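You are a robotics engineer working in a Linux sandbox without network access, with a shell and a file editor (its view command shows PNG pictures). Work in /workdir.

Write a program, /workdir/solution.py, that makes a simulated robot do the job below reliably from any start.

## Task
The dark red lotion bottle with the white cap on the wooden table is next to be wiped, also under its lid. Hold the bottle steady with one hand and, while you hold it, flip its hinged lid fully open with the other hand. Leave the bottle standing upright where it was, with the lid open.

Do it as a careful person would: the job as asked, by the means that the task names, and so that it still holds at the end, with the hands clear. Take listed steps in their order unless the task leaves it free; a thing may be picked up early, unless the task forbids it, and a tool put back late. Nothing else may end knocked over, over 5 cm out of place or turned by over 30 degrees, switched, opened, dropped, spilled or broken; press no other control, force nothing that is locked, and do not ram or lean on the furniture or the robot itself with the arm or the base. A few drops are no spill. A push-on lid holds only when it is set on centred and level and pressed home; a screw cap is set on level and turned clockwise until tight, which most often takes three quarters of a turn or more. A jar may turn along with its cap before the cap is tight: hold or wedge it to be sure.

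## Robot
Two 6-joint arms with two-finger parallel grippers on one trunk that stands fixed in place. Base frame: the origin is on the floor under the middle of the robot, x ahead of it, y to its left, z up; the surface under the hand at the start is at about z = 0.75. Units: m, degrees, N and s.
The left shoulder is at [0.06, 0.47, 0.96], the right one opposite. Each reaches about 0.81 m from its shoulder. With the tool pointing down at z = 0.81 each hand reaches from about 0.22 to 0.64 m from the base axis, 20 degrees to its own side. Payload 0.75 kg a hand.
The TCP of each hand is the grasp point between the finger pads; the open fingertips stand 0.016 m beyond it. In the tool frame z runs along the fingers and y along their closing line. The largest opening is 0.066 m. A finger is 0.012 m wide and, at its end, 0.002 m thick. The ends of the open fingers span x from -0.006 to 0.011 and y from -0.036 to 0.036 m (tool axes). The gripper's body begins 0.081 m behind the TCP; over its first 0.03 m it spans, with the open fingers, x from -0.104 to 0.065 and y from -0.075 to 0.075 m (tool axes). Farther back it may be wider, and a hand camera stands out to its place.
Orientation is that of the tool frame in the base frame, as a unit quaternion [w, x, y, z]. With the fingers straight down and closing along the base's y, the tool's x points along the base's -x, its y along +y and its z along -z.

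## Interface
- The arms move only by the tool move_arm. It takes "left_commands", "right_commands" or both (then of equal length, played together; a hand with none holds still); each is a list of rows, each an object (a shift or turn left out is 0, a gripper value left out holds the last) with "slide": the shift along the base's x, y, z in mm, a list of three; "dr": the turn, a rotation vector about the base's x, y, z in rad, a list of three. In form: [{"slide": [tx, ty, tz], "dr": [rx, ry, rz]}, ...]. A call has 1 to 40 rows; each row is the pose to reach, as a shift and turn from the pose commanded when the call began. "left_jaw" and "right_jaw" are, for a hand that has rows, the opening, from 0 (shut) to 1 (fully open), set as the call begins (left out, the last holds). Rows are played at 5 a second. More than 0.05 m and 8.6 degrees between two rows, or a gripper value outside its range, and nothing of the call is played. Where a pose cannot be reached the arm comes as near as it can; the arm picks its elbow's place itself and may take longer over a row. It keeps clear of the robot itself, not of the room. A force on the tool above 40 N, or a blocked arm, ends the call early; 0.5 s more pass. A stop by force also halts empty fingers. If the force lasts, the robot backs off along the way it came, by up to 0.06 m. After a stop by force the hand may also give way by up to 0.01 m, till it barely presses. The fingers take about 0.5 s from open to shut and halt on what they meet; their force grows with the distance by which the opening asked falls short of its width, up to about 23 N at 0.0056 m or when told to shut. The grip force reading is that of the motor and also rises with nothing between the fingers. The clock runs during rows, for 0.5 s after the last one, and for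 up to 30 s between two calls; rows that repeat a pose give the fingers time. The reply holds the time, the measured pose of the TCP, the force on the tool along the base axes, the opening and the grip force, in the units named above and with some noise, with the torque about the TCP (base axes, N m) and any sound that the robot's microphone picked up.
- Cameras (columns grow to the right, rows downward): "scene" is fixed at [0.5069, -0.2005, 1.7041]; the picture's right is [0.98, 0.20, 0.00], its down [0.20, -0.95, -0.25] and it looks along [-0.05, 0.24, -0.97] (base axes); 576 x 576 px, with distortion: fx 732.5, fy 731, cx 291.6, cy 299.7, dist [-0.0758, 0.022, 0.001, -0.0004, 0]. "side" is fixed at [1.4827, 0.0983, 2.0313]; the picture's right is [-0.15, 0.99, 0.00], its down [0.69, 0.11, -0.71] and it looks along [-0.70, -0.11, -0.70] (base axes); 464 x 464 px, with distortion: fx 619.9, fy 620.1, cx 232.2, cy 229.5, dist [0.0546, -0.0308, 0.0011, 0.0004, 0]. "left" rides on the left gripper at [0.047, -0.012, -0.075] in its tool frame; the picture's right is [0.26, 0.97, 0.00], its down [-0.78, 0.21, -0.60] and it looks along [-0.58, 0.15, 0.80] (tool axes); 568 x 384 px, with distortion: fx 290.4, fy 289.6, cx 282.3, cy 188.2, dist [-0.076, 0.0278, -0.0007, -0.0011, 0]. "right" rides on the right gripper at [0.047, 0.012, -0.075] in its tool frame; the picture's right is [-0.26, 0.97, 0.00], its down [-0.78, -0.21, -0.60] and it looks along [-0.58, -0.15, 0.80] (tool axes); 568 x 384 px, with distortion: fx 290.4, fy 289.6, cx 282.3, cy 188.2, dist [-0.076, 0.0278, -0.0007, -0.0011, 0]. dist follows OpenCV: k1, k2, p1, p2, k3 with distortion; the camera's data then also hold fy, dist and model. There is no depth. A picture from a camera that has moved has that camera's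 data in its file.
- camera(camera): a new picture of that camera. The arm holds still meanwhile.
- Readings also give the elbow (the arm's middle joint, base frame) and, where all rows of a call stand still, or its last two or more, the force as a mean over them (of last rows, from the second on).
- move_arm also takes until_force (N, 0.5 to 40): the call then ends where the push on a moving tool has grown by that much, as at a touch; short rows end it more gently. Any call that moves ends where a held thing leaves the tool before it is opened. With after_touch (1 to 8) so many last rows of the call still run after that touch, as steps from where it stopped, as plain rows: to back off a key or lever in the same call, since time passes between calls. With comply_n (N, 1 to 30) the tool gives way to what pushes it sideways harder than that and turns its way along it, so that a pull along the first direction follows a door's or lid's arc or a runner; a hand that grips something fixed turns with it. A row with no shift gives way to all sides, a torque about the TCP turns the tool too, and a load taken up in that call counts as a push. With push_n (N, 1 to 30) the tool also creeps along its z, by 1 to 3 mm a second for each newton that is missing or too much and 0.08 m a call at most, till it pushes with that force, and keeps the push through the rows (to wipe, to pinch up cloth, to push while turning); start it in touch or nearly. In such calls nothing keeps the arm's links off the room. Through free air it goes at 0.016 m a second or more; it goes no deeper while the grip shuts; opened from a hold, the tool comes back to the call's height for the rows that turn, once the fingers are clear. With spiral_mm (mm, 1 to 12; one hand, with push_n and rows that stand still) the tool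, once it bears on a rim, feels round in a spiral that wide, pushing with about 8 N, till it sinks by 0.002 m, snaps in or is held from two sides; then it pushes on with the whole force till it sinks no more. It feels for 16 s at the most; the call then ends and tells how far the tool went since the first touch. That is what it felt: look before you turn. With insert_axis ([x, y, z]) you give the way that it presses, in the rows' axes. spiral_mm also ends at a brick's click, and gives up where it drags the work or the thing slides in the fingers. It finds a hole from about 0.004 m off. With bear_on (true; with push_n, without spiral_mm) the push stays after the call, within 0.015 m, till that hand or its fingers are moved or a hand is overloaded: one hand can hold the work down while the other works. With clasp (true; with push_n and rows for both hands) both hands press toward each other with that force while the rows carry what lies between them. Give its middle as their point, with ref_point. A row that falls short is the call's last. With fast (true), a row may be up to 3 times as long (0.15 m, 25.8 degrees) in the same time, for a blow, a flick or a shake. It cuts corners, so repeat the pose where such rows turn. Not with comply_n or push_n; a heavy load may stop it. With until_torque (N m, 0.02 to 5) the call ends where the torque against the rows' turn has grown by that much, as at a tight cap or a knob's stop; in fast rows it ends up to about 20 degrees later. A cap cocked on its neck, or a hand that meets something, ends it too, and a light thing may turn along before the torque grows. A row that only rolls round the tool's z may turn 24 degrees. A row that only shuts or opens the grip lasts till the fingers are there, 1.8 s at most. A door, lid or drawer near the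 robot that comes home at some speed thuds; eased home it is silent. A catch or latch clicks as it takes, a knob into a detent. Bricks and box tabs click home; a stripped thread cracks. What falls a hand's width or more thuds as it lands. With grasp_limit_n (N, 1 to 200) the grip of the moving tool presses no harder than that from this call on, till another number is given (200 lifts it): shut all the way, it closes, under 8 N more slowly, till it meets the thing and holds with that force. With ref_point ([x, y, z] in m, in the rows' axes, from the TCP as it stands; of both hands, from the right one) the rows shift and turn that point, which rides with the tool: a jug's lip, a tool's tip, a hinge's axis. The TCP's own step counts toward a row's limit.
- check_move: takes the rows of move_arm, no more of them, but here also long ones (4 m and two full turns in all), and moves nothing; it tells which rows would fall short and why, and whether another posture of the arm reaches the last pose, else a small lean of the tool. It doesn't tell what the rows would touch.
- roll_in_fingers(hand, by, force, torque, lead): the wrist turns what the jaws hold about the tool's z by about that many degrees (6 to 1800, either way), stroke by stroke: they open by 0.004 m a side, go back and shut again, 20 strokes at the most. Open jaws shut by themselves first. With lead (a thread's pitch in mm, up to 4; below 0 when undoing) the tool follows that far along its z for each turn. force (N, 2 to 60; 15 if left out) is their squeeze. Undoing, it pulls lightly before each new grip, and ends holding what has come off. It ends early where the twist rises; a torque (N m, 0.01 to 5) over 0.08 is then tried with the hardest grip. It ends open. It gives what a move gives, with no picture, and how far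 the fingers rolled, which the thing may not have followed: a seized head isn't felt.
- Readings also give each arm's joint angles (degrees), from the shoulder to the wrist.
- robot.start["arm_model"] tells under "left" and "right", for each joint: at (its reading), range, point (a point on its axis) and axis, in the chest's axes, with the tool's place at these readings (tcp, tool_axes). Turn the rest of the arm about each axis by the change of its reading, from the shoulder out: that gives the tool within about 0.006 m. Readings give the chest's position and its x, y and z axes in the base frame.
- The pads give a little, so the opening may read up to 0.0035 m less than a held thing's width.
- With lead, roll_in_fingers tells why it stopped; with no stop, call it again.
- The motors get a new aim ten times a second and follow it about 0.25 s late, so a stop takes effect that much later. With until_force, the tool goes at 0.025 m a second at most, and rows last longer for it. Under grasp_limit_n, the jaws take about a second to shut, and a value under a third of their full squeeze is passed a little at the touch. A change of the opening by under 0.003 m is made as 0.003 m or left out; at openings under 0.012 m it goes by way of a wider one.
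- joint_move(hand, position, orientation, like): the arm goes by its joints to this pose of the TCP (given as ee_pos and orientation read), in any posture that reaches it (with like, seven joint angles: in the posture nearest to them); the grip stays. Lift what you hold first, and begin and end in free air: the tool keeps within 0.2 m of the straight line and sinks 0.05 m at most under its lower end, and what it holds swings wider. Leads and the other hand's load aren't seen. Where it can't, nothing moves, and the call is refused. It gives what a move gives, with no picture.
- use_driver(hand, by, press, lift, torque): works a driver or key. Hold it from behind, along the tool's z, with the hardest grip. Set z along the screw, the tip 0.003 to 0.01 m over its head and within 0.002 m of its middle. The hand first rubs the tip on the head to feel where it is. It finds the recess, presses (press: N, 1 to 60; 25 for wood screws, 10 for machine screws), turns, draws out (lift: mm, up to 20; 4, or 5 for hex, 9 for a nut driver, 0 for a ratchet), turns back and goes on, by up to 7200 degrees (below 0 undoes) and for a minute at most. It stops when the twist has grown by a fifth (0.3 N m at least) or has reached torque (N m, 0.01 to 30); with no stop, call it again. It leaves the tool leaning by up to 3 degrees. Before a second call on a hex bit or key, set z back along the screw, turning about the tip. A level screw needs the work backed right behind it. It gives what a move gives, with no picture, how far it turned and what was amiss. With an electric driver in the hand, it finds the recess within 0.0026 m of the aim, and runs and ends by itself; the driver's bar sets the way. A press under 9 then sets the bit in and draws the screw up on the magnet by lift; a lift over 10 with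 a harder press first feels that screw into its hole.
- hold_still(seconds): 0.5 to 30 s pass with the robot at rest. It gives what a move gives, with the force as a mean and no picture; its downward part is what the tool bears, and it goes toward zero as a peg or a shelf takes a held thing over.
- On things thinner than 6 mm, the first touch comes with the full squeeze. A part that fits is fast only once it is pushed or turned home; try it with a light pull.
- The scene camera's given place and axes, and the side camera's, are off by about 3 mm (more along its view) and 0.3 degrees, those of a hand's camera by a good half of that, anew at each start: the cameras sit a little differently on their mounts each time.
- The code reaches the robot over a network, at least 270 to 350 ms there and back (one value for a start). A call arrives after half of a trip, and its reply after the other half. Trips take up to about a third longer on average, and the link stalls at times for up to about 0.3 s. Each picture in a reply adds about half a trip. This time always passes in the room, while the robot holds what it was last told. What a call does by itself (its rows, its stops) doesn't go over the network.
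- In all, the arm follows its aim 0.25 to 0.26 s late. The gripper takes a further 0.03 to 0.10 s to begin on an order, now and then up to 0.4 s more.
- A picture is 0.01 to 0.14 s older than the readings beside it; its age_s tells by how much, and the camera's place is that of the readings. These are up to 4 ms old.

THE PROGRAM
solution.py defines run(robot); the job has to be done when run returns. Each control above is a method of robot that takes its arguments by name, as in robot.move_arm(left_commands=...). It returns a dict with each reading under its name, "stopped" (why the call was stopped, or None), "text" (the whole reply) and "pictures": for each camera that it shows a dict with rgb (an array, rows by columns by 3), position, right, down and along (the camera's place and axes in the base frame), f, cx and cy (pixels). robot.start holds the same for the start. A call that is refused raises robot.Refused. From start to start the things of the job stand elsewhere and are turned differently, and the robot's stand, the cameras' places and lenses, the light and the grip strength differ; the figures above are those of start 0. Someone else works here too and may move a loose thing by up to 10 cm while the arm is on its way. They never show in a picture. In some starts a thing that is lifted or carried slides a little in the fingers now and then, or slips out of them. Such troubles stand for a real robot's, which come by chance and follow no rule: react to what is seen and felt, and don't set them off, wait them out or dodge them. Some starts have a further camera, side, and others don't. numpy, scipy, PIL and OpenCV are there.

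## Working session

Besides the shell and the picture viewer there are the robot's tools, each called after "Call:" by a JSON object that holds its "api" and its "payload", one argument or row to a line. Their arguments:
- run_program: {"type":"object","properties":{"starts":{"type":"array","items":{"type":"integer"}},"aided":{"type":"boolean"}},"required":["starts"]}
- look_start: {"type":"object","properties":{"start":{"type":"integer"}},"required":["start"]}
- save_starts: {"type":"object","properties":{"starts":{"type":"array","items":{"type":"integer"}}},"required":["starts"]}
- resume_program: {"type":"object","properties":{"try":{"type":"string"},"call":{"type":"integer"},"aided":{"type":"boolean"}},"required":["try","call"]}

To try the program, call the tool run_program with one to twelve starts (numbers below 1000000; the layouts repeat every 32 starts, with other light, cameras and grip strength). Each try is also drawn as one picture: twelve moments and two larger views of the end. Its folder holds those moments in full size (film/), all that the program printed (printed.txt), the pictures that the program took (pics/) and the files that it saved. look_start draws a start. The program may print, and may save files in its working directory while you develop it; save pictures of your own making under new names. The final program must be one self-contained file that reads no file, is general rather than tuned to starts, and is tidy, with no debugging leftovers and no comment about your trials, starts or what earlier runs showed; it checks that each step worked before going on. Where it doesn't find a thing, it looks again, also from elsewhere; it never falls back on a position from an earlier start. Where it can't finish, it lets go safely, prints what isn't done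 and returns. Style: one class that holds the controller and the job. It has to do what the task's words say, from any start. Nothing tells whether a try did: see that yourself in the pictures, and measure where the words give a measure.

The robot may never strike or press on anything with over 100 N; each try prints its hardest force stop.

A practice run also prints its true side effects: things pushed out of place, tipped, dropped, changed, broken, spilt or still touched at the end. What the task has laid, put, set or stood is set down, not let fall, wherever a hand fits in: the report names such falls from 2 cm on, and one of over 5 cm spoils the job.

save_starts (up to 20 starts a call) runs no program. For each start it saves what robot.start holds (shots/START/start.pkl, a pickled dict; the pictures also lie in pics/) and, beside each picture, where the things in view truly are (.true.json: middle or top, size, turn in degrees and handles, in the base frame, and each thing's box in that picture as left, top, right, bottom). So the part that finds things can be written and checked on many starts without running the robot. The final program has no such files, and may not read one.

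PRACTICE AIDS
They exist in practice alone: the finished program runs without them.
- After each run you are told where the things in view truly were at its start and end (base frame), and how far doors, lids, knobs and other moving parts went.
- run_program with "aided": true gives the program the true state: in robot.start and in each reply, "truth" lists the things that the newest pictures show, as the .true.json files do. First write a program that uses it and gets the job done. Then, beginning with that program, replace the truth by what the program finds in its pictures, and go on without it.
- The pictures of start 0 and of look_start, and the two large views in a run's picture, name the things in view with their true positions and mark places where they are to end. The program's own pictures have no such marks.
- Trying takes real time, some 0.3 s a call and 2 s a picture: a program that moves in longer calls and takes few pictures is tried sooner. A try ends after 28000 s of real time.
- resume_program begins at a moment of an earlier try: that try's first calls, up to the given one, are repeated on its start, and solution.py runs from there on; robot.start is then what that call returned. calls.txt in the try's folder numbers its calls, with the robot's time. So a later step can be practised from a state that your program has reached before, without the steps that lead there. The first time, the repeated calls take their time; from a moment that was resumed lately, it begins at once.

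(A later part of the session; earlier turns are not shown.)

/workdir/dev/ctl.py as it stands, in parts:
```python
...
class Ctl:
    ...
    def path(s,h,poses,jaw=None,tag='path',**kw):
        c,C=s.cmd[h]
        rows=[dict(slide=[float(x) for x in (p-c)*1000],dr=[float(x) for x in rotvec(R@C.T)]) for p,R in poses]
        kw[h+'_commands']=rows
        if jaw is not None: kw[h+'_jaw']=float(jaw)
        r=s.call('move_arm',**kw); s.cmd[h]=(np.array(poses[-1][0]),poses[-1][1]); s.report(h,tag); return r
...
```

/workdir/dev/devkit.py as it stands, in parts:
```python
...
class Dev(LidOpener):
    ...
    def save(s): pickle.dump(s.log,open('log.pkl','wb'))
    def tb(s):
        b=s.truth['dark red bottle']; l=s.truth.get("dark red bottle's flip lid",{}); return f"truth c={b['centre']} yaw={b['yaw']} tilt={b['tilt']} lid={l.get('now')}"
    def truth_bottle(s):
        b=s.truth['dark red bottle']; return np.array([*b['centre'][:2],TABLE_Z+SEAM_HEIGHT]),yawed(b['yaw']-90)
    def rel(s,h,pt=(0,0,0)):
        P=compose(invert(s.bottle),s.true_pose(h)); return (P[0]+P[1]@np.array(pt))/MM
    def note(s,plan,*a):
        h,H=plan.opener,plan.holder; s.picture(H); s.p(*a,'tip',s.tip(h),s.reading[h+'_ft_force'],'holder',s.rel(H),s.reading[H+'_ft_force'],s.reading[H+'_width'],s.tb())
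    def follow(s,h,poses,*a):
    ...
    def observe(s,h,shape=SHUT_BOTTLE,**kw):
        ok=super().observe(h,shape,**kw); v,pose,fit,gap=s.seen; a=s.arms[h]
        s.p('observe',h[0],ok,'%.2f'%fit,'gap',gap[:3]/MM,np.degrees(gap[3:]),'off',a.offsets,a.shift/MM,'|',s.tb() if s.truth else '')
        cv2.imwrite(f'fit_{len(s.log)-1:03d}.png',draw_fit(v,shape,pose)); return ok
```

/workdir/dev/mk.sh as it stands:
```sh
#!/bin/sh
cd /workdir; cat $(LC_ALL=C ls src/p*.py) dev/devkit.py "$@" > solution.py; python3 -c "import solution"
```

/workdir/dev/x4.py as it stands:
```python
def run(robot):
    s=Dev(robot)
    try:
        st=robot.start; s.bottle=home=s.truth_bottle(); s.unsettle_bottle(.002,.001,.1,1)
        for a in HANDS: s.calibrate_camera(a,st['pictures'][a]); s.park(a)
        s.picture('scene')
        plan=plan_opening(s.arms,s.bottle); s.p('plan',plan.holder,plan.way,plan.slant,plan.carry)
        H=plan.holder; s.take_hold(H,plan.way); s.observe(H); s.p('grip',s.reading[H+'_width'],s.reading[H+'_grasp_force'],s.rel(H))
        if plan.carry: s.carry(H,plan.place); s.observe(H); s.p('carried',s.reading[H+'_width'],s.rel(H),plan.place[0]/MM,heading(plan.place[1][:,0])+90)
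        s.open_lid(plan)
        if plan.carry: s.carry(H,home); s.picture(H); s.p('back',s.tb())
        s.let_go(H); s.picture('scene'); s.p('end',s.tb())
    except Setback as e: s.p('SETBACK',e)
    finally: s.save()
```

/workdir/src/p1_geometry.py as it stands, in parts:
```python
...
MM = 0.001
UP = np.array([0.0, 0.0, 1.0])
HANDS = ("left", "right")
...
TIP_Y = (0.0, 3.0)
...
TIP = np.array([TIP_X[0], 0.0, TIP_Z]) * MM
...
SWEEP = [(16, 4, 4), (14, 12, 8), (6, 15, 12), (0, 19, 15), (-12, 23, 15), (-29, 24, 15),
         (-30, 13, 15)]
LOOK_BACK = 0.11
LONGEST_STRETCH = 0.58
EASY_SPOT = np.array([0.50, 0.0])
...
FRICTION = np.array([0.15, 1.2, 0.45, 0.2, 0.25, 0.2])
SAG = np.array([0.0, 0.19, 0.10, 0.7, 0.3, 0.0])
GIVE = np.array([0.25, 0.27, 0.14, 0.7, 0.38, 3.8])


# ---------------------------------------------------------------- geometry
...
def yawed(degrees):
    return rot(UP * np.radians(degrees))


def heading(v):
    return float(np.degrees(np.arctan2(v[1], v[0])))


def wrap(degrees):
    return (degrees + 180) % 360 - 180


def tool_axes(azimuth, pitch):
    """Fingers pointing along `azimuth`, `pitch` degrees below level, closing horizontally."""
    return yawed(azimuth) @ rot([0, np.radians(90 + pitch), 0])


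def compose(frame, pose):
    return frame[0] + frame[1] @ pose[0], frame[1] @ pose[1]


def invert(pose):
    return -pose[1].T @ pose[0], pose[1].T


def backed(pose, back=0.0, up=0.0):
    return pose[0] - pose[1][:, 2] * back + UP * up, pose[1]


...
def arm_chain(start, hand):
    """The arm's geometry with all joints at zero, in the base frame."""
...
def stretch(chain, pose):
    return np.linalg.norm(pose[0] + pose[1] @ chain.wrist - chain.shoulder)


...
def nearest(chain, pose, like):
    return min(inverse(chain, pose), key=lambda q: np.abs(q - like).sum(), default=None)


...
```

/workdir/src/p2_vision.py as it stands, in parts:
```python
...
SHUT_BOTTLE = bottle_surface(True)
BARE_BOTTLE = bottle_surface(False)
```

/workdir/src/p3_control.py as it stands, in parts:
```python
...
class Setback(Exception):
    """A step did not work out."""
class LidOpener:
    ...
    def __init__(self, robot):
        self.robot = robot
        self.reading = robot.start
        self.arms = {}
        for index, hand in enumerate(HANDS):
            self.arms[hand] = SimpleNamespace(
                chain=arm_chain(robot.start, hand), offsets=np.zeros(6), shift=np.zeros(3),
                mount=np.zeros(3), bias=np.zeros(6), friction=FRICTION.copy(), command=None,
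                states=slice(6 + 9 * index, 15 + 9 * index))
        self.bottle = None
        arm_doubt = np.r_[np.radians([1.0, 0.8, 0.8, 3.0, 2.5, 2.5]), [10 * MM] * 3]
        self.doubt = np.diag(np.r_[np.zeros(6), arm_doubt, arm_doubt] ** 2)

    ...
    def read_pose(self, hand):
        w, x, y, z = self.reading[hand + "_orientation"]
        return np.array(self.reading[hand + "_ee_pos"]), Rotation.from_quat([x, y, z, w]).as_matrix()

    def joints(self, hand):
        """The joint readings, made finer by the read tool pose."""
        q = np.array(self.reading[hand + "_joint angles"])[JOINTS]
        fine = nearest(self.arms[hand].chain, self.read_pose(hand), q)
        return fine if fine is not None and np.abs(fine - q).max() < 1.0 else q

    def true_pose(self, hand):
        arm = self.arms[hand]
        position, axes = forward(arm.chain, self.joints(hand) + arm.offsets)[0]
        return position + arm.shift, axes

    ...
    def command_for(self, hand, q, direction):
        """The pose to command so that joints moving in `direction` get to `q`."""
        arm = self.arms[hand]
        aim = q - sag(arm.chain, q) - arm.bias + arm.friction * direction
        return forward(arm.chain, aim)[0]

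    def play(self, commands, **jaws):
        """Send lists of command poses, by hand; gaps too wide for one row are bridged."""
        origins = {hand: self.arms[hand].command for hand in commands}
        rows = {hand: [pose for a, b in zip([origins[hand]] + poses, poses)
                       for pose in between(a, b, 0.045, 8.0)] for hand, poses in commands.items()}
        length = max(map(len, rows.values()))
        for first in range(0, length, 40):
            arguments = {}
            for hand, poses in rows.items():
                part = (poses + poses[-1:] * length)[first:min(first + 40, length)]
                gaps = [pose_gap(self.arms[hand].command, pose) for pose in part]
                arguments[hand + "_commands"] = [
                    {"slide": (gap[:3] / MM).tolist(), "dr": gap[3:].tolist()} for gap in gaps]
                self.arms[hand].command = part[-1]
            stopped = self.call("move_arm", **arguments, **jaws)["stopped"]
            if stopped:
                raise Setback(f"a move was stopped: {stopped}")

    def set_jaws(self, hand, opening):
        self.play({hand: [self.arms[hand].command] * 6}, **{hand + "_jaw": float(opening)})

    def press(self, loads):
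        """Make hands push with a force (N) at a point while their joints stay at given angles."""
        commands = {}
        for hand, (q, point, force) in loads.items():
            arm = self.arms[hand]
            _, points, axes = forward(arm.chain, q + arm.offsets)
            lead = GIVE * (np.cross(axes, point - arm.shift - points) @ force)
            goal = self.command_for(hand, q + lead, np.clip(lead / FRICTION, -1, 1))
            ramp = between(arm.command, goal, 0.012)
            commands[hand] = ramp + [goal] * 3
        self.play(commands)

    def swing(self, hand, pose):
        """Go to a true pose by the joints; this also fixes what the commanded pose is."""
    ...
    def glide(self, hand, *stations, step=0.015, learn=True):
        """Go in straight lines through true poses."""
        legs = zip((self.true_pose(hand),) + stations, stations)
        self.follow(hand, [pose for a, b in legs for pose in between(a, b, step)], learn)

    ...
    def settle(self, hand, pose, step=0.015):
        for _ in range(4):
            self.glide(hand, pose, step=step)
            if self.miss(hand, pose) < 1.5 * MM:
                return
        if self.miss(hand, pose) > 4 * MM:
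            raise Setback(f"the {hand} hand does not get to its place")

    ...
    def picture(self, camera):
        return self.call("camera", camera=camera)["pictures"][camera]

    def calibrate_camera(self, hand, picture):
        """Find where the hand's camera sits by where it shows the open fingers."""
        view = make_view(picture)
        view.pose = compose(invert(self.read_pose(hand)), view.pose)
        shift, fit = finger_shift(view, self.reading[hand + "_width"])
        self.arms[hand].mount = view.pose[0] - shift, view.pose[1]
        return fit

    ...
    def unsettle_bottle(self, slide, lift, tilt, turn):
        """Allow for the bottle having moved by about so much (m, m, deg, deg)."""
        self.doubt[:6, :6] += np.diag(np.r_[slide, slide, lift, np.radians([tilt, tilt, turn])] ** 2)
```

```bash
cd /workdir && python3 - <<'E'
import re
p='src/p3_control.py'; s=open(p).read()
s=s.replace('''            if stopped:
                raise Setback''','''            if stopped:
                for hand, arm in self.arms.items():
                    arm.command = self.read_pose(hand)
                raise Setback''')
s=s.replace('''    def press(self, loads):
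        """Make hands push with a force (N) at a point while their joints stay at given angles."""''','''    def press(self, loads, driving=1.0):
        """Make hands push with a force (N) at a point while their joints stay at given angles.

        Only the `driving` joints are pushed across their friction; in the others it helps to
        bear the load and so stays out of the force reading."""''')
s=s.replace("q + lead, np.clip(lead / FRICTION, -1, 1))","q + lead, driving * np.clip(lead / FRICTION, -1, 1))")
open(p,'w').write(s)
p='src/p1_geometry.py'; s=open(p).read()
s=s.replace('''GIVE = np.array([0.25, 0.27, 0.14, 0.7, 0.38, 3.8])
''','''GIVE = np.array([0.25, 0.27, 0.14, 0.7, 0.38, 3.8])
WRIST_DRIVES = np.array([1.0, -0.2, -0.2, 1.0, 1.0, 1.0])
''')
s=s.replace('''LOOK_BACK = 0.11
''','''# Grip heights: low on the even flanks to carry, high on the tapering shoulder to hold down.
CARRY_GRIP = -45 * MM
HOLD_GRIP = -35 * MM
LOOK_BACK = 0.11
''')
open(p,'w').write(s)
E
cat > src/p2b_plan.py <<'E'
# ---------------------------------------------------------------- who holds and who opens, and how

def upright(pose):
    return pose[0], yawed(heading(pose[1][:, 0]))


def grip_pose(bottle, way, height):
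    """A hand round the bottle, pointing `way` degrees from the tab's direction."""
    return compose(upright(bottle), (UP * height, tool_axes(way, 10)))


def tip_pose(bottle, slant, x, z, pitch=4):
    """The opener, `slant` degrees off facing the tab, with its shut tips' top edge at x, z (mm)."""
    axes = tool_axes(180 + slant, pitch)
    x = x + TIP_Y[1] * abs(np.sin(np.radians(slant)))
    return compose(upright(bottle), (np.array([x, 0, z]) * MM - axes @ TIP, axes))


def strain(arm, poses, reserve, longest=LONGEST_STRETCH):
    """How hard the poses are for an arm that has to keep `reserve` degrees at its shoulder:
    nothing well within its reach, infinite beyond it."""
    room = np.inf
    for position, axes in poses:
        pose = position - arm.shift, axes
        if stretch(arm.chain, pose) > longest:
            return np.inf
        q = nearest(arm.chain, pose, np.zeros(6)) - arm.offsets
        room = min(room, np.abs(arm.chain.limits.T - q).min() - reserve)
    return np.inf if room < 0 else (max(0.0, 7 - room) / 7) ** 2


def grip_strain(arm, bottle, way, height, reserve):
    grip = grip_pose(bottle, way, height)
    return strain(arm, [grip], reserve) + strain(arm, [backed(grip, LOOK_BACK)], 1)


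def openings(arms, place):
    """The ways to hold and open a bottle that stands at `place`."""
    for holder, opener, side in (("left", "right", 1), ("right", "left", -1)):
        for way, slants in ((90 * side, range(0, 46, 5)), (0, range(0, -46, -5))):
            holding = grip_strain(arms[holder], place, way, HOLD_GRIP, 7) + 0.2 * (way == 0)
            for slant in side * np.array(slants) if holding < np.inf else ():
                hook, end = (tip_pose(place, slant, *SWEEP[k]) for k in (0, -1))
                cost = (holding + (slant / 35) ** 2 + strain(arms[opener], [end], 6)
                        + strain(arms[opener], [hook], 6, LONGEST_PULL))
                if cost < np.inf:
                    yield SimpleNamespace(cost=cost, holder=holder, opener=opener, way=way,
                                          slant=slant, place=place, mover=None)


def carries(arms, bottle, place):
    """The ways to stand the bottle at `place`: cost, hand and way."""
    for hand in HANDS:
        for way in (0, 90, -90, 180):
            cost = sum(grip_strain(arms[hand], pose, way, CARRY_GRIP, 3) for pose in (bottle, place))
            if cost < np.inf:
                yield cost + 0.2 * (way % 180 == 0), hand, way


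def work_places(bottle):
    """Where the bottle could stand while it is opened, each with the bother of getting it there."""
    inward = EASY_SPOT - bottle[0][:2]
    distance = np.linalg.norm(inward)
    for shift in np.r_[np.arange(0, distance, 0.03), distance]:
        for turn in range(-90, 91, 10):
            bother = 0.7 * bool(shift or turn) + shift / 0.12 + abs(turn) / 90
            position = bottle[0] + np.r_[inward, 0] * shift / max(distance, MM)
            yield bother, (position, yawed(turn) @ bottle[1])


def plan_opening(arms, bottle):
    """The easiest way to get the lid open, or None if the bottle is out of reach."""
    best = SimpleNamespace(cost=np.inf)
    for bother, place in sorted(work_places(bottle), key=lambda item: item[0]):
        if bother >= best.cost:
            break
        moves = list(carries(arms, bottle, place)) if bother else []
        for plan in openings(arms, place) if moves or not bother else ():
            if moves:
                extra, plan.mover = min((cost + 0.6 * ((hand, way) != (plan.holder, plan.way)),
                                         (hand, way)) for cost, hand, way in moves)
                plan.cost += bother + extra
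            best = min(best, plan, key=lambda item: item.cost)
    return best if best.cost < np.inf else None


E
sed -i 's/^LONGEST_STRETCH = 0.58/LONGEST_STRETCH = 0.58\nLONGEST_PULL = 0.55/' src/p1_geometry.py
cat > dev/pl.py <<'E'
import sys,pickle,json,time; sys.path.insert(0,'.')
from solution import *
for n in range(32):
    st=pickle.load(open(f'shots/{n}/start.pkl','rb')); ch={h:arm_chain(st,h) for h in HANDS}
    tr=json.load(open(f'shots/{n}/pics/000_scene.true.json')); tr=tr if isinstance(tr,list) else tr['things']
    b=[t for t in tr if t['name']=='dark red bottle'][0]
    B=np.array([*b['centre'][:2],.907]),yawed(b['yaw']-90); t0=time.time(); p=plan_opening({h:SimpleNamespace(chain=ch[h],shift=0,offsets=0) for h in HANDS},B)
    if p is None: print(n,'NONE'); continue
    t=heading(B[1][:,0]); t2=heading(p.place[1][:,0])
    print(n,b['centre'][:2],'t %4.0f'%t,p.holder,'way',p.way,'slant',p.slant,p.mover,'turn %.0f shift %.0f'%(wrap(t2-t),np.linalg.norm(p.place[0]-B[0])/MM),'az %.0f %.0f'%(wrap(t2+p.way),wrap(t2+180+p.slant)),'str %.3f %.3f %.3f'%(stretch(ch[p.holder],grip_pose(p.place,p.way,HOLD_GRIP)),stretch(ch[p.opener],tip_pose(p.place,p.slant,*SWEEP[0])),stretch(ch[p.opener],tip_pose(p.place,p.slant,*SWEEP[-1]))),'cost %.2f'%p.cost,'%.1fs'%(time.time()-t0))
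E
sh dev/mk.sh dev/x4.py && python3 dev/pl.py
```

```text
0 [0.612, -0.094] t   19 right way 0 slant 15 ('right', 0) turn 60 shift 90 az 79 -86 str 0.509 0.547 0.567 cost 2.70 0.3s
1 [0.491, 0.064] t  -77 left way 0 slant -10 None turn 0 shift 0 az -77 93 str 0.445 0.540 0.561 cost 0.28 0.0s
2 [0.495, 0.068] t   32 right way 0 slant 10 ('right', 0) turn 30 shift 0 az 62 -108 str 0.503 0.542 0.537 cost 1.51 0.1s
3 [0.476, -0.046] t  -75 left way 0 slant 0 None turn 0 shift 0 az -75 105 str 0.492 0.518 0.526 cost 0.20 0.0s
4 [0.563, -0.085] t -135 left way 90 slant 0 None turn 0 shift 0 az -45 45 str 0.555 0.407 0.457 cost 0.49 0.0s
5 [0.522, 0.131] t  -94 left way 0 slant -25 None turn 0 shift 0 az -94 61 str 0.499 0.533 0.576 cost 0.82 0.0s
6 [0.467, 0.087] t -103 left way 90 slant 0 None turn 0 shift 0 az -13 77 str 0.405 0.487 0.530 cost 0.00 0.0s
7 [0.615, -0.072] t   72 right way 0 slant 10 ('right', 0) turn 10 shift 90 az 82 -88 str 0.519 0.543 0.564 cost 2.04 0.2s
8 [0.569, 0.035] t   61 right way 0 slant 35 None turn 0 shift 0 az 61 -84 str 0.534 0.537 0.536 cost 1.21 0.0s
9 [0.55, -0.018] t  161 right way -90 slant 0 None turn 0 shift 0 az 71 -19 str 0.505 0.495 0.536 cost 0.00 0.0s
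10 [0.482, 0.112] t -169 left way 90 slant 10 None turn 0 shift 0 az -79 21 str 0.422 0.543 0.573 cost 0.14 0.0s
11 [0.488, 0.011] t   56 right way 0 slant 20 None turn 0 shift 0 az 56 -104 str 0.453 0.545 0.541 cost 0.53 0.0s
12 [0.542, 0.086] t  161 right way -90 slant 0 None turn 0 shift 0 az 71 -19 str 0.561 0.407 0.452 cost 0.80 0.0s
13 [0.515, -0.031] t -128 left way 90 slant 0 None turn 0 shift 0 az -38 52 str 0.487 0.406 0.456 cost 0.00 0.0s
14 [0.525, -0.04] t  -34 left way 0 slant -10 ('left', 0) turn -40 shift 0 az -74 96 str 0.524 0.532 0.540 cost 1.63 0.1s
15 [0.571, -0.008] t  136 right way -90 slant 0 None turn 0 shift 0 az 46 -44 str 0.496 0.470 0.521 cost 0.00 0.0s
16 [0.541, 0.015] t  -61 left way 0 slant -30 None turn 0 shift 0 az -61 89 str 0.481 0.549 0.553 cost 0.95 0.0s
17 [0.464, 0.093] t  -62 left way 0 slant -25 None turn 0 shift 0 az -62 93 str 0.376 0.539 0.553 cost 0.71 0.0s
18 [0.507, -0.001] t   38 right way 0 slant 5 ('right', 0) turn 40 shift 0 az 78 -97 str 0.494 0.535 0.551 cost 1.56 0.1s
19 [0.537, -0.009] t  -24 left way 0 slant -15 ('left', 0) turn -50 shift 0 az -74 91 str 0.515 0.538 0.550 cost 1.84 0.1s
20 [0.525, -0.031] t  -76 left way 0 slant -5 None turn 0 shift 0 az -76 99 str 0.523 0.546 0.556 cost 0.22 0.0s
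21 [0.507, 0.074] t -101 left way 90 slant 0 None turn 0 shift 0 az -11 79 str 0.443 0.514 0.553 cost 0.00 0.0s
22 [0.518, 0.045] t  -45 left way 0 slant -5 ('left', 0) turn -40 shift 0 az -85 90 str 0.500 0.541 0.566 cost 1.56 0.1s
23 [0.545, 0.014] t  -10 left way 0 slant -15 ('left', 0) turn -70 shift 0 az -80 85 str 0.524 0.534 0.553 cost 2.06 0.2s
24 [0.54, 0.055] t  172 left way 90 slant 20 None turn 0 shift 0 az -98 12 str 0.556 0.546 0.566 cost 0.83 0.0s
25 [0.528, 0.085] t  -55 left way 0 slant -10 ('left', 0) turn -40 shift 0 az -95 75 str 0.523 0.528 0.566 cost 1.63 0.1s
26 [0.463, 0.093] t -174 left way 90 slant 10 None turn 0 shift 0 az -84 16 str 0.427 0.534 0.559 cost 0.08 0.0s
27 [0.526, -0.017] t   55 right way 0 slant 35 None turn 0 shift 0 az 55 -90 str 0.461 0.542 0.542 cost 1.20 0.1s
28 [0.547, 0.101] t  -62 left way 90 slant 0 ('left', 90) turn -40 shift 30 az -12 78 str 0.457 0.533 0.572 cost 1.66 0.2s
29 [0.492, -0.069] t  102 right way -90 slant 0 None turn 0 shift 0 az 12 -78 str 0.436 0.496 0.537 cost 0.00 0.0s
30 [0.615, -0.088] t    7 right way 0 slant 10 ('right', 0) turn 80 shift 90 az 87 -83 str 0.533 0.534 0.561 cost 2.82 0.3s
31 [0.61, -0.096] t   93 right way -90 slant 0 ('right', -90) turn 20 shift 60 az 23 -67 str 0.470 0.521 0.566 cost 1.42 0.1s
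```

```bash
cd /workdir && cat > src/p4_job.py <<'E'
    # ------------------------------------------------------------ holding

    def park(self, hand):
        side = 1 if hand == "left" else -1
        self.swing(hand, (np.array([0.3, 0.3 * side, 1.1]), tool_axes(-30 * side, 80)))
        self.arms[hand].way = None

    def come_down(self, hand, pose):
        """Bring a parked hand down to `pose` from above."""
        self.swing(hand, backed(pose, up=1.04 - pose[0][2]))
        self.glide(hand, pose, step=0.02)

    def relax(self, *hands):
        self.play({hand: [self.command_for(hand, self.joints(hand), 0)] * 3 for hand in hands})

    def withdraw(self, hand):
        away = backed(self.true_pose(hand), 0.08)
        self.glide(hand, away, backed(away, 0.02, 1.04 - away[0][2]), learn=False)
        self.park(hand)

    def require_sight(self, hand):
        if not self.observe(hand, self.shape):
            raise Setback(f"the {hand} camera does not show the bottle where it should be")

    def take_hold(self, hand, way, height):
        """Close the hand round the standing bottle, in place of any hold there is."""
        for other in HANDS:
            if self.arms[other].way is not None:
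                self.let_go(other)
                if (other, self.arms[other].way) != (hand, way):
                    self.withdraw(other)
        if self.arms[hand].way is None:
            self.come_down(hand, backed(grip_pose(self.bottle, way, height), LOOK_BACK))
            self.require_sight(hand)
            self.glide(hand, backed(grip_pose(self.bottle, way, height), 0.07), step=0.01)
            self.require_sight(hand)
            self.glide(hand, backed(grip_pose(self.bottle, way, height), 0.045), step=0.01)
        self.arms[hand].way = way
        self.require_sight(hand)
        self.settle(hand, grip_pose(self.bottle, way, height), step=0.008)
        self.set_jaws(hand, 0)
        self.unsettle_bottle(2 * MM, 0.5 * MM, 1, 3)
        self.stand(hand)
        self.require_sight(hand)
        self.mark('grip', hand)

    def stand(self, hand):
        """Keep the held bottle lightly pressed on the table."""
        self.press({hand: (self.joints(hand), self.bottle[0], -3 * UP)})

    def carry(self, hand, way, place):
        """Lift the bottle just off the table and stand it at `place`."""
        self.take_hold(hand, way, CARRY_GRIP)
        hold = compose(invert(upright(self.bottle)), self.true_pose(hand))
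        there = compose(place, hold)
        self.glide(hand, backed(self.true_pose(hand), up=6 * MM), backed(there, up=6 * MM), there,
                   step=0.006, learn=False)
        self.stand(hand)
        position, axes = upright(compose(self.true_pose(hand), invert(hold)))
        self.bottle = np.r_[position[:2], self.bottle[0][2]], axes
        self.unsettle_bottle(3 * MM, 0.3 * MM, 0.3, 3)
        self.doubt[self.arms[hand].states, self.arms[hand].states] += np.diag(np.r_[[0.01] * 6, [2 * MM] * 3] ** 2)
        self.mark('carried', hand)

    def let_go(self, hand):
        self.relax(hand)
        self.set_jaws(hand, 1)
        self.bottle = upright(self.bottle)
        self.unsettle_bottle(3 * MM, 0.5 * MM, 0.3, 3)
        self.glide(hand, backed(self.true_pose(hand), 0.045), step=0.008, learn=False)

    # ------------------------------------------------------------ opening

    def tip(self, hand):
        """The top edge of the shut fingertips in the bottle's frame, in mm."""
        position, axes = compose(invert(upright(self.bottle)), self.true_pose(hand))
        return (position + axes @ TIP) / MM

    def unlatch(self, plan):
        """Hook the fingertips under the tab and lift ever harder while the holder bears down."""
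        holder, opener = plan.holder, plan.opener
        self.settle(opener, tip_pose(self.bottle, plan.slant, 18, -7), step=0.008)
        self.glide(opener, tip_pose(self.bottle, plan.slant, 7, -7), tip_pose(self.bottle, plan.slant, 7, 0), step=0.003, learn=False)
        holding, height = self.joints(holder), self.true_pose(holder)[0][2]
        outward = self.bottle[1][:, 0]
        tab = self.bottle[0] + 0.013 * outward
        for force in np.arange(6, 37, 3.0):
            self.press({opener: (self.joints(opener), tab, force * UP - 2 * outward),
                        holder: (holding, self.bottle[0], -(force + 2) * UP + 2 * outward)}, WRIST_DRIVES)
            self.note(plan, force)
            if self.tip(opener)[2] > 10 or abs(self.true_pose(holder)[0][2] - height) > 10 * MM:
                break
        self.stand(holder)

    def tip_over(self, plan):
        """Follow the unlatched lid round its hinge and lay it against its stop."""
        clear = tip_pose(self.bottle, plan.slant, 26, self.tip(plan.opener)[2])
        self.glide(plan.opener, clear, tip_pose(self.bottle, plan.slant, 26, 4), step=0.01, learn=False)
        for station in (SWEEP[:5], SWEEP[5:], [(-24, 36, 15)]):
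            self.glide(plan.opener, *[tip_pose(self.bottle, plan.slant, *s) for s in station], step=0.006, learn=False)
            self.note(plan, 'sweep')
        self.glide(plan.opener, tip_pose(self.bottle, plan.slant, 30, 36, 10), learn=False)

    def open_lid(self, plan):
        hand = plan.opener
        self.come_down(hand, backed(tip_pose(self.bottle, plan.slant, 12, 2), 0.10))
        self.require_sight(hand)
        self.glide(hand, backed(tip_pose(self.bottle, plan.slant, 12, 2), 0.05), step=0.01)
        self.require_sight(hand)
        self.set_jaws(hand, 0)
        self.unlatch(plan)
        self.shape = BARE_BOTTLE
        self.picture(plan.holder); self.picture('scene')
        self.tip_over(plan)
        self.glide(hand, backed(tip_pose(self.bottle, plan.slant, 12, 12), 0.05))
        self.set_jaws(hand, 1)
        self.picture(hand); self.picture(plan.holder); self.picture('scene')
        self.withdraw(hand)

E
python3 - <<'E'
p='/workdir/src/p3_control.py'; s=open(p).read()
s=s.replace("command=None,\n","command=None,\n                way=None,\n").replace("        self.bottle = None\n","        self.bottle = None\n        self.shape = SHUT_BOTTLE\n")
open(p,'w').write(s)
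p='/workdir/dev/devkit.py'; s=open(p).read()
s=s.replace("s.picture(H); s.p(*a,'tip',s.tip(h),s.reading[h+'_ft_force'],'holder',s.rel(H),s.reading[H+'_ft_force'],s.reading[H+'_width'],s.tb())",
"r=s.reading; s.picture(H); s.p(*a,'tip',s.tip(h),r.get(h+'_mean force',r[h+'_ft_force']),'lead %.0f'%(np.linalg.norm(s.arms[h].command[0]-s.read_pose(h)[0])/MM),'holder',s.rel(H),r.get(H+'_mean force',r[H+'_ft_force']),r[H+'_width'],s.tb())\n    def mark(s,what,h): r=s.reading; s.p(what,h,r[h+'_width'],r[h+'_grasp_force'],s.rel(h),'est',s.bottle[0]/MM,'%.0f'%(heading(s.bottle[1][:,0])+90))")
s=s.replace("""return f"truth c={b['centre']} yaw={b['yaw']} tilt={b['tilt']} lid={l.get('now')}\"""","""return f"c={b['centre']} y={b['yaw']:.0f} t={b['tilt']} lid={l.get('now')}\"""")
open(p,'w').write(s)
E
cat > dev/x4.py <<'E'
def run(robot):
    s=Dev(robot)
    try:
        st=robot.start; s.bottle=home=s.truth_bottle(); s.unsettle_bottle(.002,.001,.1,1)
        for a in HANDS: s.calibrate_camera(a,st['pictures'][a]); s.park(a)
        s.picture('scene')
        plan=plan_opening(s.arms,s.bottle); s.p('plan',plan.holder,plan.way,plan.slant,plan.mover)
        H=plan.holder
        if plan.mover: s.carry(*plan.mover,plan.place)
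        s.take_hold(H,plan.way,HOLD_GRIP)
        s.open_lid(plan)
        if plan.mover: s.carry(*plan.mover,home); H=plan.mover[0]
        s.let_go(H); s.picture(H); s.withdraw(H); s.picture('scene'); s.p('end',s.tb())
    except Setback as e: s.p('SETBACK',e)
    finally: s.save()
E
cat > dev/o.sh <<'E'
#!/bin/sh
# o.sh pattern width : show logs of the last run batch
cd /workdir; b=$(ls -d runs/* | tail -1 | cut -d_ -f1)
for d in ${b}_*; do echo "== $d"; grep -v '  move ' $d/out.txt | grep -E "${1:-.}" | sed 's/  */ /g; s/\[ /[/g' | cut -c1-${2:-200}; done
E
sh dev/mk.sh dev/x4.py
```

```text
(no output)
```

Call:
{"api": "run_program", "payload": {
  "starts": [23,4,30,28],
  "aided": true
}}

```text
start 23: the program ran to its end; ended at 87 s after 49 calls; force stops 1, the hardest at 40 N; side effects: red bottle was pushed out of place; red bottle is still touched; picture: runs/011_start23/film.png
truly, at the start (base frame, m): dark red bottle middle [0.545, 0.014, 0.83], turned 80.0 degrees; dark red bottle's flip lid middle [0.545, 0.014, 0.912], turned to -0.0 degrees (shut 0.0, open 150.0); dark green bottle middle [0.673, 0.141, 0.77], turned 166.0 degrees
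truly, at the end (base frame, m): dark red bottle middle [0.548, 0.014, 0.831], turned 10.0 degrees; dark red bottle's flip lid middle [0.543, 0.042, 0.911], turned to 138.5 degrees (shut 0.0, open 150.0); dark green bottle middle [0.673, 0.141, 0.77], turned 166.0 degrees; lilac bottle middle [0.741, 0.125, 0.767], turned -14.0 degrees; dark green bottle's flip lid middle [0.694, 0.221, 0.77], turned to -0.0 degrees (shut 0.0, open 150.0)
truly, parts that move: dark red bottle's flip lid turns from 0 (shut) to 150 (open) degrees: -0 at the start, -0 to 138.5 on the way, 138.5 at the end; dark green bottle's flip lid turns from 0 (shut) to 150 (open) degrees: -0 at the start, -0 to -0 on the way, -0 at the end; lilac bottle's flip lid turns from 0 (shut) to 150 (open) degrees: -0 at the start, -0 to -0 on the way, -0 at the end; beige bottle's flip lid turns from 0 (shut) to 150 (open) degrees: -0 at the start, -0 to -0 on the way, -0 at the end

start 4: the program ran to its end; ended at 118 s after 72 calls; force stops 0; side effects: none; picture: runs/011_start4/film.png
truly, at the start (base frame, m): dark red bottle middle [0.563, -0.085, 0.83], turned -45.0 degrees; dark red bottle's flip lid middle [0.563, -0.085, 0.912], turned to -0.0 degrees (shut 0.0, open 150.0); dark green bottle middle [0.673, 0.141, 0.77], turned 166.0 degrees
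truly, at the end (base frame, m): dark red bottle middle [0.562, -0.085, 0.83], turned -45.0 degrees; dark red bottle's flip lid middle [0.58, -0.067, 0.909], turned to 150.0 degrees (shut 0.0, open 150.0)
truly, parts that move: dark red bottle's flip lid turns from 0 (shut) to 150 (open) degrees: -0 at the start, -0 to 150 on the way, 150 at the end; dark green bottle's flip lid turns from 0 (shut) to 150 (open) degrees: -0 at the start, -0 to -0 on the way, -0 at the end; lilac bottle's flip lid turns from 0 (shut) to 150 (open) degrees: -0 at the start, -0 to -0 on the way, -0 at the end; beige bottle's flip lid turns from 0 (shut) to 150 (open) degrees: -0 at the start, -0 to -0 on the way, -0 at the end

start 30: the program ran to its end; ended at 18 s after 10 calls; force stops 0; side effects: none; picture: runs/011_start30/film.png
truly, at the start (base frame, m): dark red bottle middle [0.615, -0.088, 0.83], turned 97.0 degrees; dark red bottle's flip lid middle [0.615, -0.088, 0.912], turned to -0.0 degrees (shut 0.0, open 150.0); dark green bottle middle [0.673, 0.141, 0.77], turned 166.0 degrees
truly, at the end (base frame, m): dark red bottle middle [0.615, -0.088, 0.83], turned 97.0 degrees; dark red bottle's flip lid middle [0.615, -0.088, 0.912], turned to -0.0 degrees (shut 0.0, open 150.0); dark green bottle middle [0.673, 0.141, 0.77], turned 166.0 degrees; lilac bottle middle [0.741, 0.125, 0.767], turned -14.0 degrees; dark green bottle's flip lid middle [0.694, 0.221, 0.77], turned to -0.0 degrees (shut 0.0, open 150.0); lilac bottle's flip lid middle [0.76, 0.198, 0.767], turned to -0.0 degrees (shut 0.0, open 150.0); beige bottle middle [0.894, -0.332, 0.839], turned -7.0 degrees; beige bottle's flip lid middle [0.894, -0.333, 0.928],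 turned to -0.0 degrees (shut 0.0, open 150.0); small trash bin middle [0.63, -0.5, 0.831], turned -60.0 degrees
truly, parts that move: dark red bottle's flip lid turns from 0 (shut) to 150 (open) degrees: -0 at the start, -0 to -0 on the way, -0 at the end; dark green bottle's flip lid turns from 0 (shut) to 150 (open) degrees: -0 at the start, -0 to -0 on the way, -0 at the end; lilac bottle's flip lid turns from 0 (shut) to 150 (open) degrees: -0 at the start, -0 to -0 on the way, -0 at the end; beige bottle's flip lid turns from 0 (shut) to 150 (open) degrees: -0 at the start, -0 to -0 on the way, -0 at the end

start 28: the program ran to its end; ended at 156 s after 82 calls; force stops 0; side effects: none; picture: runs/011_start28/film.png
truly, at the start (base frame, m): dark red bottle middle [0.547, 0.101, 0.83], turned 28.0 degrees; dark red bottle's flip lid middle [0.547, 0.101, 0.912], turned to -0.0 degrees (shut 0.0, open 150.0)
truly, at the end (base frame, m): dark red bottle middle [0.549, 0.095, 0.83], turned 28.0 degrees; dark red bottle's flip lid middle [0.538, 0.117, 0.909], turned to 150.0 degrees (shut 0.0, open 150.0)
truly, parts that move: dark red bottle's flip lid turns from 0 (shut) to 150 (open) degrees: -0 at the start, -0 to 150 on the way, 150 at the end; dark green bottle's flip lid turns from 0 (shut) to 150 (open) degrees: -0 at the start, -0 to -0 on the way, -0 at the end; lilac bottle's flip lid turns from 0 (shut) to 150 (open) degrees: -0 at the start, -0 to -0 on the way, -0 at the end; beige bottle's flip lid turns from 0 (shut) to 150 (open) degrees: -0 at the start, -0 to -0 on the way, -0 at the end
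```

```bash
cd /workdir && sh dev/o.sh . 185
```

```text
== runs/011_start23
3 plan left 0 -15 ('left', 0)
6 observe l True 0.73 gap [9.8 6.7 -0.9] [-0.5 2.1 1.1] off [0.5 0.2 0.1 -2.0 -1.3 0.3] [-5.5 0.0 -7.5] | c=[0.545, 0.014, 0.83] y=80 t=0 lid=-0.0
8 observe l True 0.68 gap [-2.2 0.1 -2.0] [0.1 0.1 0.0] off [0.4 -0.2 -0.3 -1.7 -1.0 -0.4] [-4.8 1.0 -10.4] | c=[0.545, 0.014, 0.83] y=80 t=0 lid=-0.0
10 observe l True 0.73 gap [-1.4 0.4 -0.5] [0.0 -0.1 -0.1] off [0.3 -0.2 -0.3 -1.5 -1.0 -0.5] [-3.7 0.1 -10.2] | c=[0.545, 0.014, 0.83] y=80 t=0 lid=-0.0
14 observe l True 0.72 gap [0.1 0.5 -0.1] [0.1 -0.2 1.7] off [0.4 -0.3 -0.3 -1.5 -1.0 -0.5] [-3.4 0.4 -10.2] | c=[0.545, 0.014, 0.83] y=80 t=0 lid=-0.0
14 grip left 0.0523 26.6 [0.0 0.1 -44.7] est [545.3 14.3 907.1] 82
16 carried left 0.0523 27.1 [-0.0 0.6 -46.8] est [544.3 13.9 907.1] 10
20 observe l True 0.87 gap [-0.8 1.2 -3.7] [-0.3 -0.8 -0.8] off [0.4 -0.4 -0.1 -1.7 -1.1 0.2] [-2.7 -0.5 -6.8] | c=[0.55, 0.015, 0.83] y=9 t=0 lid=-0.0
24 observe l True 0.75 gap [-0.1 -1.0 0.4] [0.6 -0.0 1.5] off [0.4 -0.4 -0.1 -1.6 -1.1 0.2] [-2.6 -0.4 -7.0] | c=[0.548, 0.015, 0.83] y=10 t=0 lid=-0.0
24 grip left 0.0484 26.6 [-1.1 0.2 -34.0] est [543.6 13.6 907.0] 10
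27 observe r True 0.82 gap [-17.1 13.9 -20.6] [-3.6 -2.4 2.4] off [-0.8 -0.0 0.0 3.6 -1.1 1.4] [2.0 -7.2 1.4] | c=[0.548, 0.016, 0.83] y=10 t=0 lid=-0.0
29 observe r True 0.72 gap [0.8 0.0 0.9] [-1.0 0.3 -0.4] off [-0.6 0.1 -0.0 4.5 -1.6 0.8] [1.7 -8.8 -2.5] | c=[0.548, 0.016, 0.83] y=10 t=0 lid=-0.0
34 6.0 tip [9.2 1.5 -3.7] [1.84, -1.42, -5.6] lead 35 holder [-1.6 0.5 -33.8] [1.42, 1.15, 4.04] 0.0484 c=[0.548, 0.016, 0.83] y=10 t=0 lid=-0.0
36 9.0 tip [9.3 1.7 -0.9] [-1.8, -2.28, -7.46] lead 42 holder [-1.6 0.4 -33.7] [-5.31, 5.99, 8.93] 0.0484 c=[0.548, 0.016, 0.83] y=10 t=0 lid=0.1
38 12.0 tip [9.3 1.6 -0.8] [-2.76, -1.76, -11.26] lead 52 holder [-1.3 0.2 -33.6] [-4.19, 4.89, 11.32] 0.0484 c=[0.548, 0.016, 0.83] y=10 t=1 lid=0.2
40 15.0 tip [8.3 1.2 0.4] [1.93, -0.33, -13.97] lead 60 holder [-0.9 -0.2 -33.0] [0.44, 2.04, 14.31] 0.0484 c=[0.548, 0.014, 0.831] y=10 t=3 lid=0.3
42 18.0 tip [8.2 1.1 0.6] [-9.12, -5.49, -16.72] lead 69 holder [-0.8 -0.3 -33.0] [-1.59, 2.43, 17.29] 0.0484 c=[0.548, 0.014, 0.831] y=10 t=3 lid=0.4
44 21.0 tip [8.1 1.1 0.6] [-12.72, -8.66, -19.05] lead 77 holder [-0.7 -0.3 -32.9] [2.93, 0.8, 18.64] 0.0484 c=[0.548, 0.014, 0.831] y=10 t=3 lid=0.5
46 24.0 tip [8.1 1.3 0.6] [6.99, 1.91, -24.8] lead 85 holder [-0.7 -0.2 -32.9] [0.21, 2.64, 21.76] 0.0484 c=[0.548, 0.014, 0.831] y=10 t=3 lid=0.6
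48 27.0 tip [8.1 1.2 0.7] [6.49, 3.28, -27.2] lead 94 holder [-0.6 -0.3 -32.9] [-8.94, 6.05, 27.07] 0.0484 c=[0.548, 0.014, 0.831] y=10 t=3 lid=1.1
49 STOPPED move_arm stopped in row 4 (right hand): the force on the tool passed its limit at 40 N (the readings are from after the stop); the commanded pose is now the measured one
49 SETBACK a move was stopped: stopped in row 4 (right hand): the force on the tool passed its limit at 40 N (the readings are from after the stop); the commanded pose is now the measur
== runs/011_start28
3 plan left 90 0 ('left', 90)
6 observe l True 0.79 gap [5.7 9.9 -1.1] [0.0 -1.3 1.5] off [0.5 -0.2 -0.1 0.7 -1.0 -1.0] [-3.9 -1.4 4.6] | c=[0.547, 0.101, 0.83] y=28 t=0 lid=-0.0
8 observe l True 0.81 gap [-1.3 -0.6 0.8] [-0.3 0.5 -0.3] off [0.5 -0.1 -0.1 0.3 -0.6 -0.9] [-2.3 -2.0 2.8] | c=[0.547, 0.101, 0.83] y=28 t=0 lid=-0.0
10 observe l True 0.78 gap [-0.8 -0.5 -0.0] [-0.1 0.2 -0.7] off [0.4 -0.1 -0.2 0.3 -0.3 -0.9] [-2.1 -3.2 1.6] | c=[0.547, 0.101, 0.83] y=28 t=0 lid=-0.0
16 observe l True 0.76 gap [-0.3 -0.5 0.6] [-0.5 0.7 -2.1] off [0.3 -0.0 -0.2 0.2 -0.3 -0.9] [-2.3 -3.5 1.2] | c=[0.547, 0.101, 0.83] y=28 t=0 lid=-0.0
16 grip left 0.035 32.5 [-0.3 1.4 -45.5] est [546.8 100.7 907.1] 26
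18 carried left 0.035 32.8 [0.1 0.9 -44.2] est [536.4 72.6 907.1] -12
22 observe l True 0.78 gap [0.1 0.6 1.6] [-0.5 -0.3 -0.0] off [0.3 0.1 -0.1 0.2 -0.4 -1.0] [-2.5 -3.6 2.0] | c=[0.535, 0.072, 0.83] y=-10 t=0 lid=-0.0
27 observe l True 0.72 gap [0.4 0.4 0.1] [-0.1 1.7 3.0] off [0.3 0.1 -0.2 0.2 -0.3 -1.2] [-2.5 -3.5 0.5] | c=[0.535, 0.073, 0.83] y=-10 t=0 lid=-0.0
27 grip left 0.0325 33.3 [0.0 0.7 -34.3] est [536.4 73.2 907.1] -9
30 observe r True 0.80 gap [-6.9 6.5 -20.6] [-3.9 -4.5 1.4] off [-0.2 -0.0 0.1 3.4 -1.6 3.2] [-0.5 -4.1 3.2] | c=[0.535, 0.072, 0.83] y=-10 t=0 lid=-0.0
32 observe r True 0.65 gap [-1.2 1.7 0.9] [-0.1 0.1 -1.1] off [-0.5 0.1 0.2 2.7 -2.7 3.2] [3.1 -4.2 3.0] | c=[0.535, 0.072, 0.83] y=-10 t=0 lid=-0.0
39 6.0 tip [8.3 -0.4 -3.5] [-3.8, -4.64, -4.25] lead 37 holder [-1.0 0.8 -34.3] [-2.0, 6.01, 4.62] 0.0325 c=[0.535, 0.073, 0.83] y=-10 t=1 lid=-0.0
41 9.0 tip [7.8 0.3 -0.0] [-6.2, -6.72, -6.63] lead 45 holder [-1.1 1.1 -34.1] [3.23, -1.93, 6.5] 0.0325 c=[0.535, 0.073, 0.83] y=-10 t=1 lid=0.3
43 12.0 tip [7.9 0.5 0.1] [-7.19, -7.02, -10.99] lead 57 holder [-0.9 1.2 -34.1] [4.9, -5.05, 7.71] 0.0325 c=[0.535, 0.073, 0.83] y=-10 t=1 lid=0.4
45 15.0 tip [7.8 0.6 0.5] [-12.09, -10.93, -12.4] lead 66 holder [-0.9 1.2 -34.0] [-0.75, 3.13, 12.18] 0.0325 c=[0.535, 0.073, 0.83] y=-10 t=1 lid=1.3
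47 18.0 tip [3.0 1.2 33.7] [7.92, 5.32, -8.69] lead 42 holder [1.0 0.1 -34.4] [-0.1, 3.52, 15.48] 0.0321 c=[0.534, 0.072, 0.83] y=-11 t=0 lid=114.8
53 sweep tip [-13.7 0.5 23.0] [9.4, 8.9, 0.3] lead 20 holder [1.7 -0.0 -34.6] [1.1, -0.7, 3.1] 0.0321 c=[0.534, 0.071, 0.83] y=-11 t=0 lid=114.8
55 sweep tip [-31.5 0.2 17.5] [4.1, 2.5, 1.8] lead 18 holder [1.6 0.1 -34.6] [-0.9, -1.1, 2.6] 0.0321 c=[0.534, 0.071, 0.83] y=-11 t=0 lid=150.0
57 sweep tip [-23.5 -0.5 30.1] [1.5, 1.0, -3.4] lead 35 holder [1.5 0.2 -34.6] [0.2, -1.1, 4.2] 0.0321 c=[0.534, 0.071, 0.83] y=-11 t=0 lid=150.0
69 observe l True 0.72 gap [-2.0 -1.2 -0.7] [0.4 0.2 -2.1] off [0.4 0.0 -0.2 0.1 -0.1 -1.2] [-2.3 -2.6 -0.3] | c=[0.534, 0.071, 0.83] y=-11 t=0 lid=150.0
73 observe l True 0.76 gap [2.8 1.5 2.8] [-1.1 0.4 1.3] off [0.5 0.4 -0.3 0.2 0.4 -1.2] [-1.7 -2.9 -0.6] | c=[0.534, 0.072, 0.83] y=-10 t=1 lid=150.0
73 grip left 0.0352 32.9 [0.2 -1.5 -47.1] est [537.0 73.5 907.5] -10
75 carried left 0.0352 33.1 [1.0 -2.1 -49.0] est [547.3 101.1 907.5] 28
82 end c=[0.549, 0.095, 0.83] y=28 t=0 lid=150.0
== runs/011_start30
3 plan right 0 10 ('right', 0)
6 observe r True 0.64 gap [14.5 16.0 3.8] [-3.4 -4.0 2.5] off [0.3 -0.4 0.2 4.5 2.0 1.6] [-12.9 -4.7 12.1] | c=[0.615, -0.088, 0.83] y=97 t=0 lid=-0.0
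8 observe r True 0.58 gap [-3.3 0.5 5.1] [-0.4 1.2 0.8] off [0.4 0.5 0.7 3.3 -0.3 3.6] [-7.6 -0.1 11.3] | c=[0.615, -0.088, 0.83] y=97 t=0 lid=-0.0
10 observe r False 0.52 gap [-2.9 0.7 0.6] [0.2 0.1 -0.7] off [0.4 0.5 0.7 3.3 -0.3 3.6] [-7.6 -0.1 11.3] | c=[0.615, -0.088, 0.83] y=97 t=0 lid=-0.0
10 SETBACK the right camera does not show the bottle where it should be
== runs/011_start4
3 plan left 90 0 None
6 observe l True 0.85 gap [-0.7 -5.7 -9.9] [1.6 -0.2 -1.0] off [-0.0 -0.2 -0.0 1.0 -0.8 0.6] [-3.0 2.7 2.8] | c=[0.563, -0.085, 0.83] y=-45 t=0 lid=-0.0
8 observe l True 0.85 gap [-0.4 0.6 0.1] [0.3 0.3 -0.1] off [-0.0 -0.2 0.0 1.1 -1.3 0.5] [-2.7 1.9 1.0] | c=[0.563, -0.085, 0.83] y=-45 t=0 lid=-0.0
10 observe l True 0.81 gap [0.0 -0.2 0.1] [0.2 0.5 -0.2] off [-0.1 -0.2 -0.0 1.0 -1.7 0.5] [-3.4 1.7 -0.8] | c=[0.563, -0.085, 0.83] y=-45 t=0 lid=-0.0
14 observe l True 0.71 gap [3.1 -0.5 1.9] [-0.8 1.8 -4.0] off [-0.1 0.1 -0.1 1.0 -2.0 0.4] [-4.7 1.1 0.5] | c=[0.563, -0.085, 0.83] y=-45 t=1 lid=-0.0
14 grip left 0.0338 30.0 [0.5 -2.7 -37.1] est [565.5 -85.4 907.2] -49
17 observe r True 0.77 gap [9.7 -5.8 -4.5] [-0.6 0.6 -0.8] off [0.3 -0.0 0.1 -0.7 -0.9 0.3] [-5.2 0.4 -0.6] | c=[0.563, -0.085, 0.83] y=-45 t=1 lid=-0.0
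19 observe r True 0.71 gap [-0.4 0.3 0.3] [-0.2 0.2 0.5] off [0.1 0.0 0.1 -0.8 -1.2 0.4] [-5.6 1.4 -1.7] | c=[0.563, -0.085, 0.83] y=-45 t=1 lid=-0.0
27 6.0 tip [7.4 0.3 -3.2] [-4.14, -3.5, -5.1] lead 29 holder [-4.9 -2.5 -36.8] [1.31, 0.31, 4.55] 0.0338 c=[0.567, -0.082, 0.831] y=-45 t=2 lid=-0.0
29 9.0 tip [7.1 0.6 -0.9] [-3.57, -2.03, -7.93] lead 37 holder [-5.2 -2.6 -36.7] [1.14, 2.87, 8.59] 0.0338 c=[0.567, -0.082, 0.831] y=-45 t=2 lid=-0.0
31 12.0 tip [6.6 0.7 0.7] [-4.12, -2.43, -10.1] lead 45 holder [-5.2 -2.6 -36.6] [0.28, 1.43, 11.91] 0.0338 c=[0.567, -0.082, 0.831] y=-45 t=2 lid=0.2
33 15.0 tip [6.6 1.0 0.8] [-2.76, -1.75, -13.5] lead 54 holder [-5.2 -2.3 -36.5] [-6.07, 10.22, 15.0] 0.0338 c=[0.567, -0.082, 0.831] y=-45 t=3 lid=0.3
35 18.0 tip [6.5 1.2 1.0] [-3.01, -2.77, -18.94] lead 61 holder [-5.1 -2.1 -36.3] [-4.6, 7.97, 18.9] 0.0338 c=[0.567, -0.082, 0.831] y=-45 t=3 lid=0.4
37 21.0 tip [6.4 1.6 1.1] [-0.8, -1.58, -20.37] lead 69 holder [-5.2 -2.1 -36.1] [-5.15, 8.01, 22.97] 0.0338 c=[0.567, -0.082, 0.831] y=-45 t=3 lid=0.5
39 24.0 tip [6.3 1.7 1.1] [-2.61, -1.76, -24.69] lead 76 holder [-5.1 -2.3 -36.1] [6.93, -2.09, 23.76] 0.0338 c=[0.566, -0.082, 0.831] y=-45 t=3 lid=0.4
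41 27.0 tip [6.1 1.7 1.2] [-1.5, -0.41, -26.72] lead 84 holder [-5.1 -2.4 -36.2] [3.43, 1.31, 27.08] 0.0338 c=[0.566, -0.082, 0.831] y=-45 t=3 lid=0.5
43 30.0 tip [6.0 1.6 1.1] [2.56, 1.31, -30.53] lead 92 holder [-5.3 -2.5 -36.2] [7.76, -2.68, 29.46] 0.0338 c=[0.566, -0.082, 0.831] y=-45 t=3 lid=0.5
45 33.0 tip [5.8 1.5 1.3] [-0.99, -0.76, -34.35] lead 99 holder [-5.4 -2.6 -36.2] [2.02, 1.74, 33.25] 0.034 c=[0.566, -0.082, 0.831] y=-45 t=4 lid=0.5
47 36.0 tip [-1.4 2.2 76.5] [0.97, 0.46, -14.82] lead 34 holder [0.6 -2.9 -39.2] [-2.47, 5.57, 35.7] 0.0346 c=[0.562, -0.085, 0.83] y=-45 t=0 lid=149.9
53 sweep tip [-12.5 2.2 21.6] [-3.3, -2.2, 1.1] lead 18 holder [1.3 -3.0 -39.8] [-0.8, 0.5, 4.4] 0.0346 c=[0.562, -0.085, 0.83] y=-45 t=0 lid=150.0
55 sweep tip [-31.9 1.3 21.0] [5.2, 3.4, 3.7] lead 10 holder [0.9 -3.0 -39.7] [-1.1, 0.1, 3.6] 0.0346 c=[0.562, -0.084, 0.83] y=-45 t=0 lid=150.0
57 sweep tip [-23.9 -0.7 33.5] [4.1, 3.6, -2.3] lead 25 holder [1.3 -3.0 -39.7] [-1.0, -0.2, 4.7] 0.0346 c=[0.562, -0.085, 0.83] y=-45 t=0 lid=150.0
72 end c=[0.562, -0.085, 0.83] y=-45 t=0 lid=150.0
```

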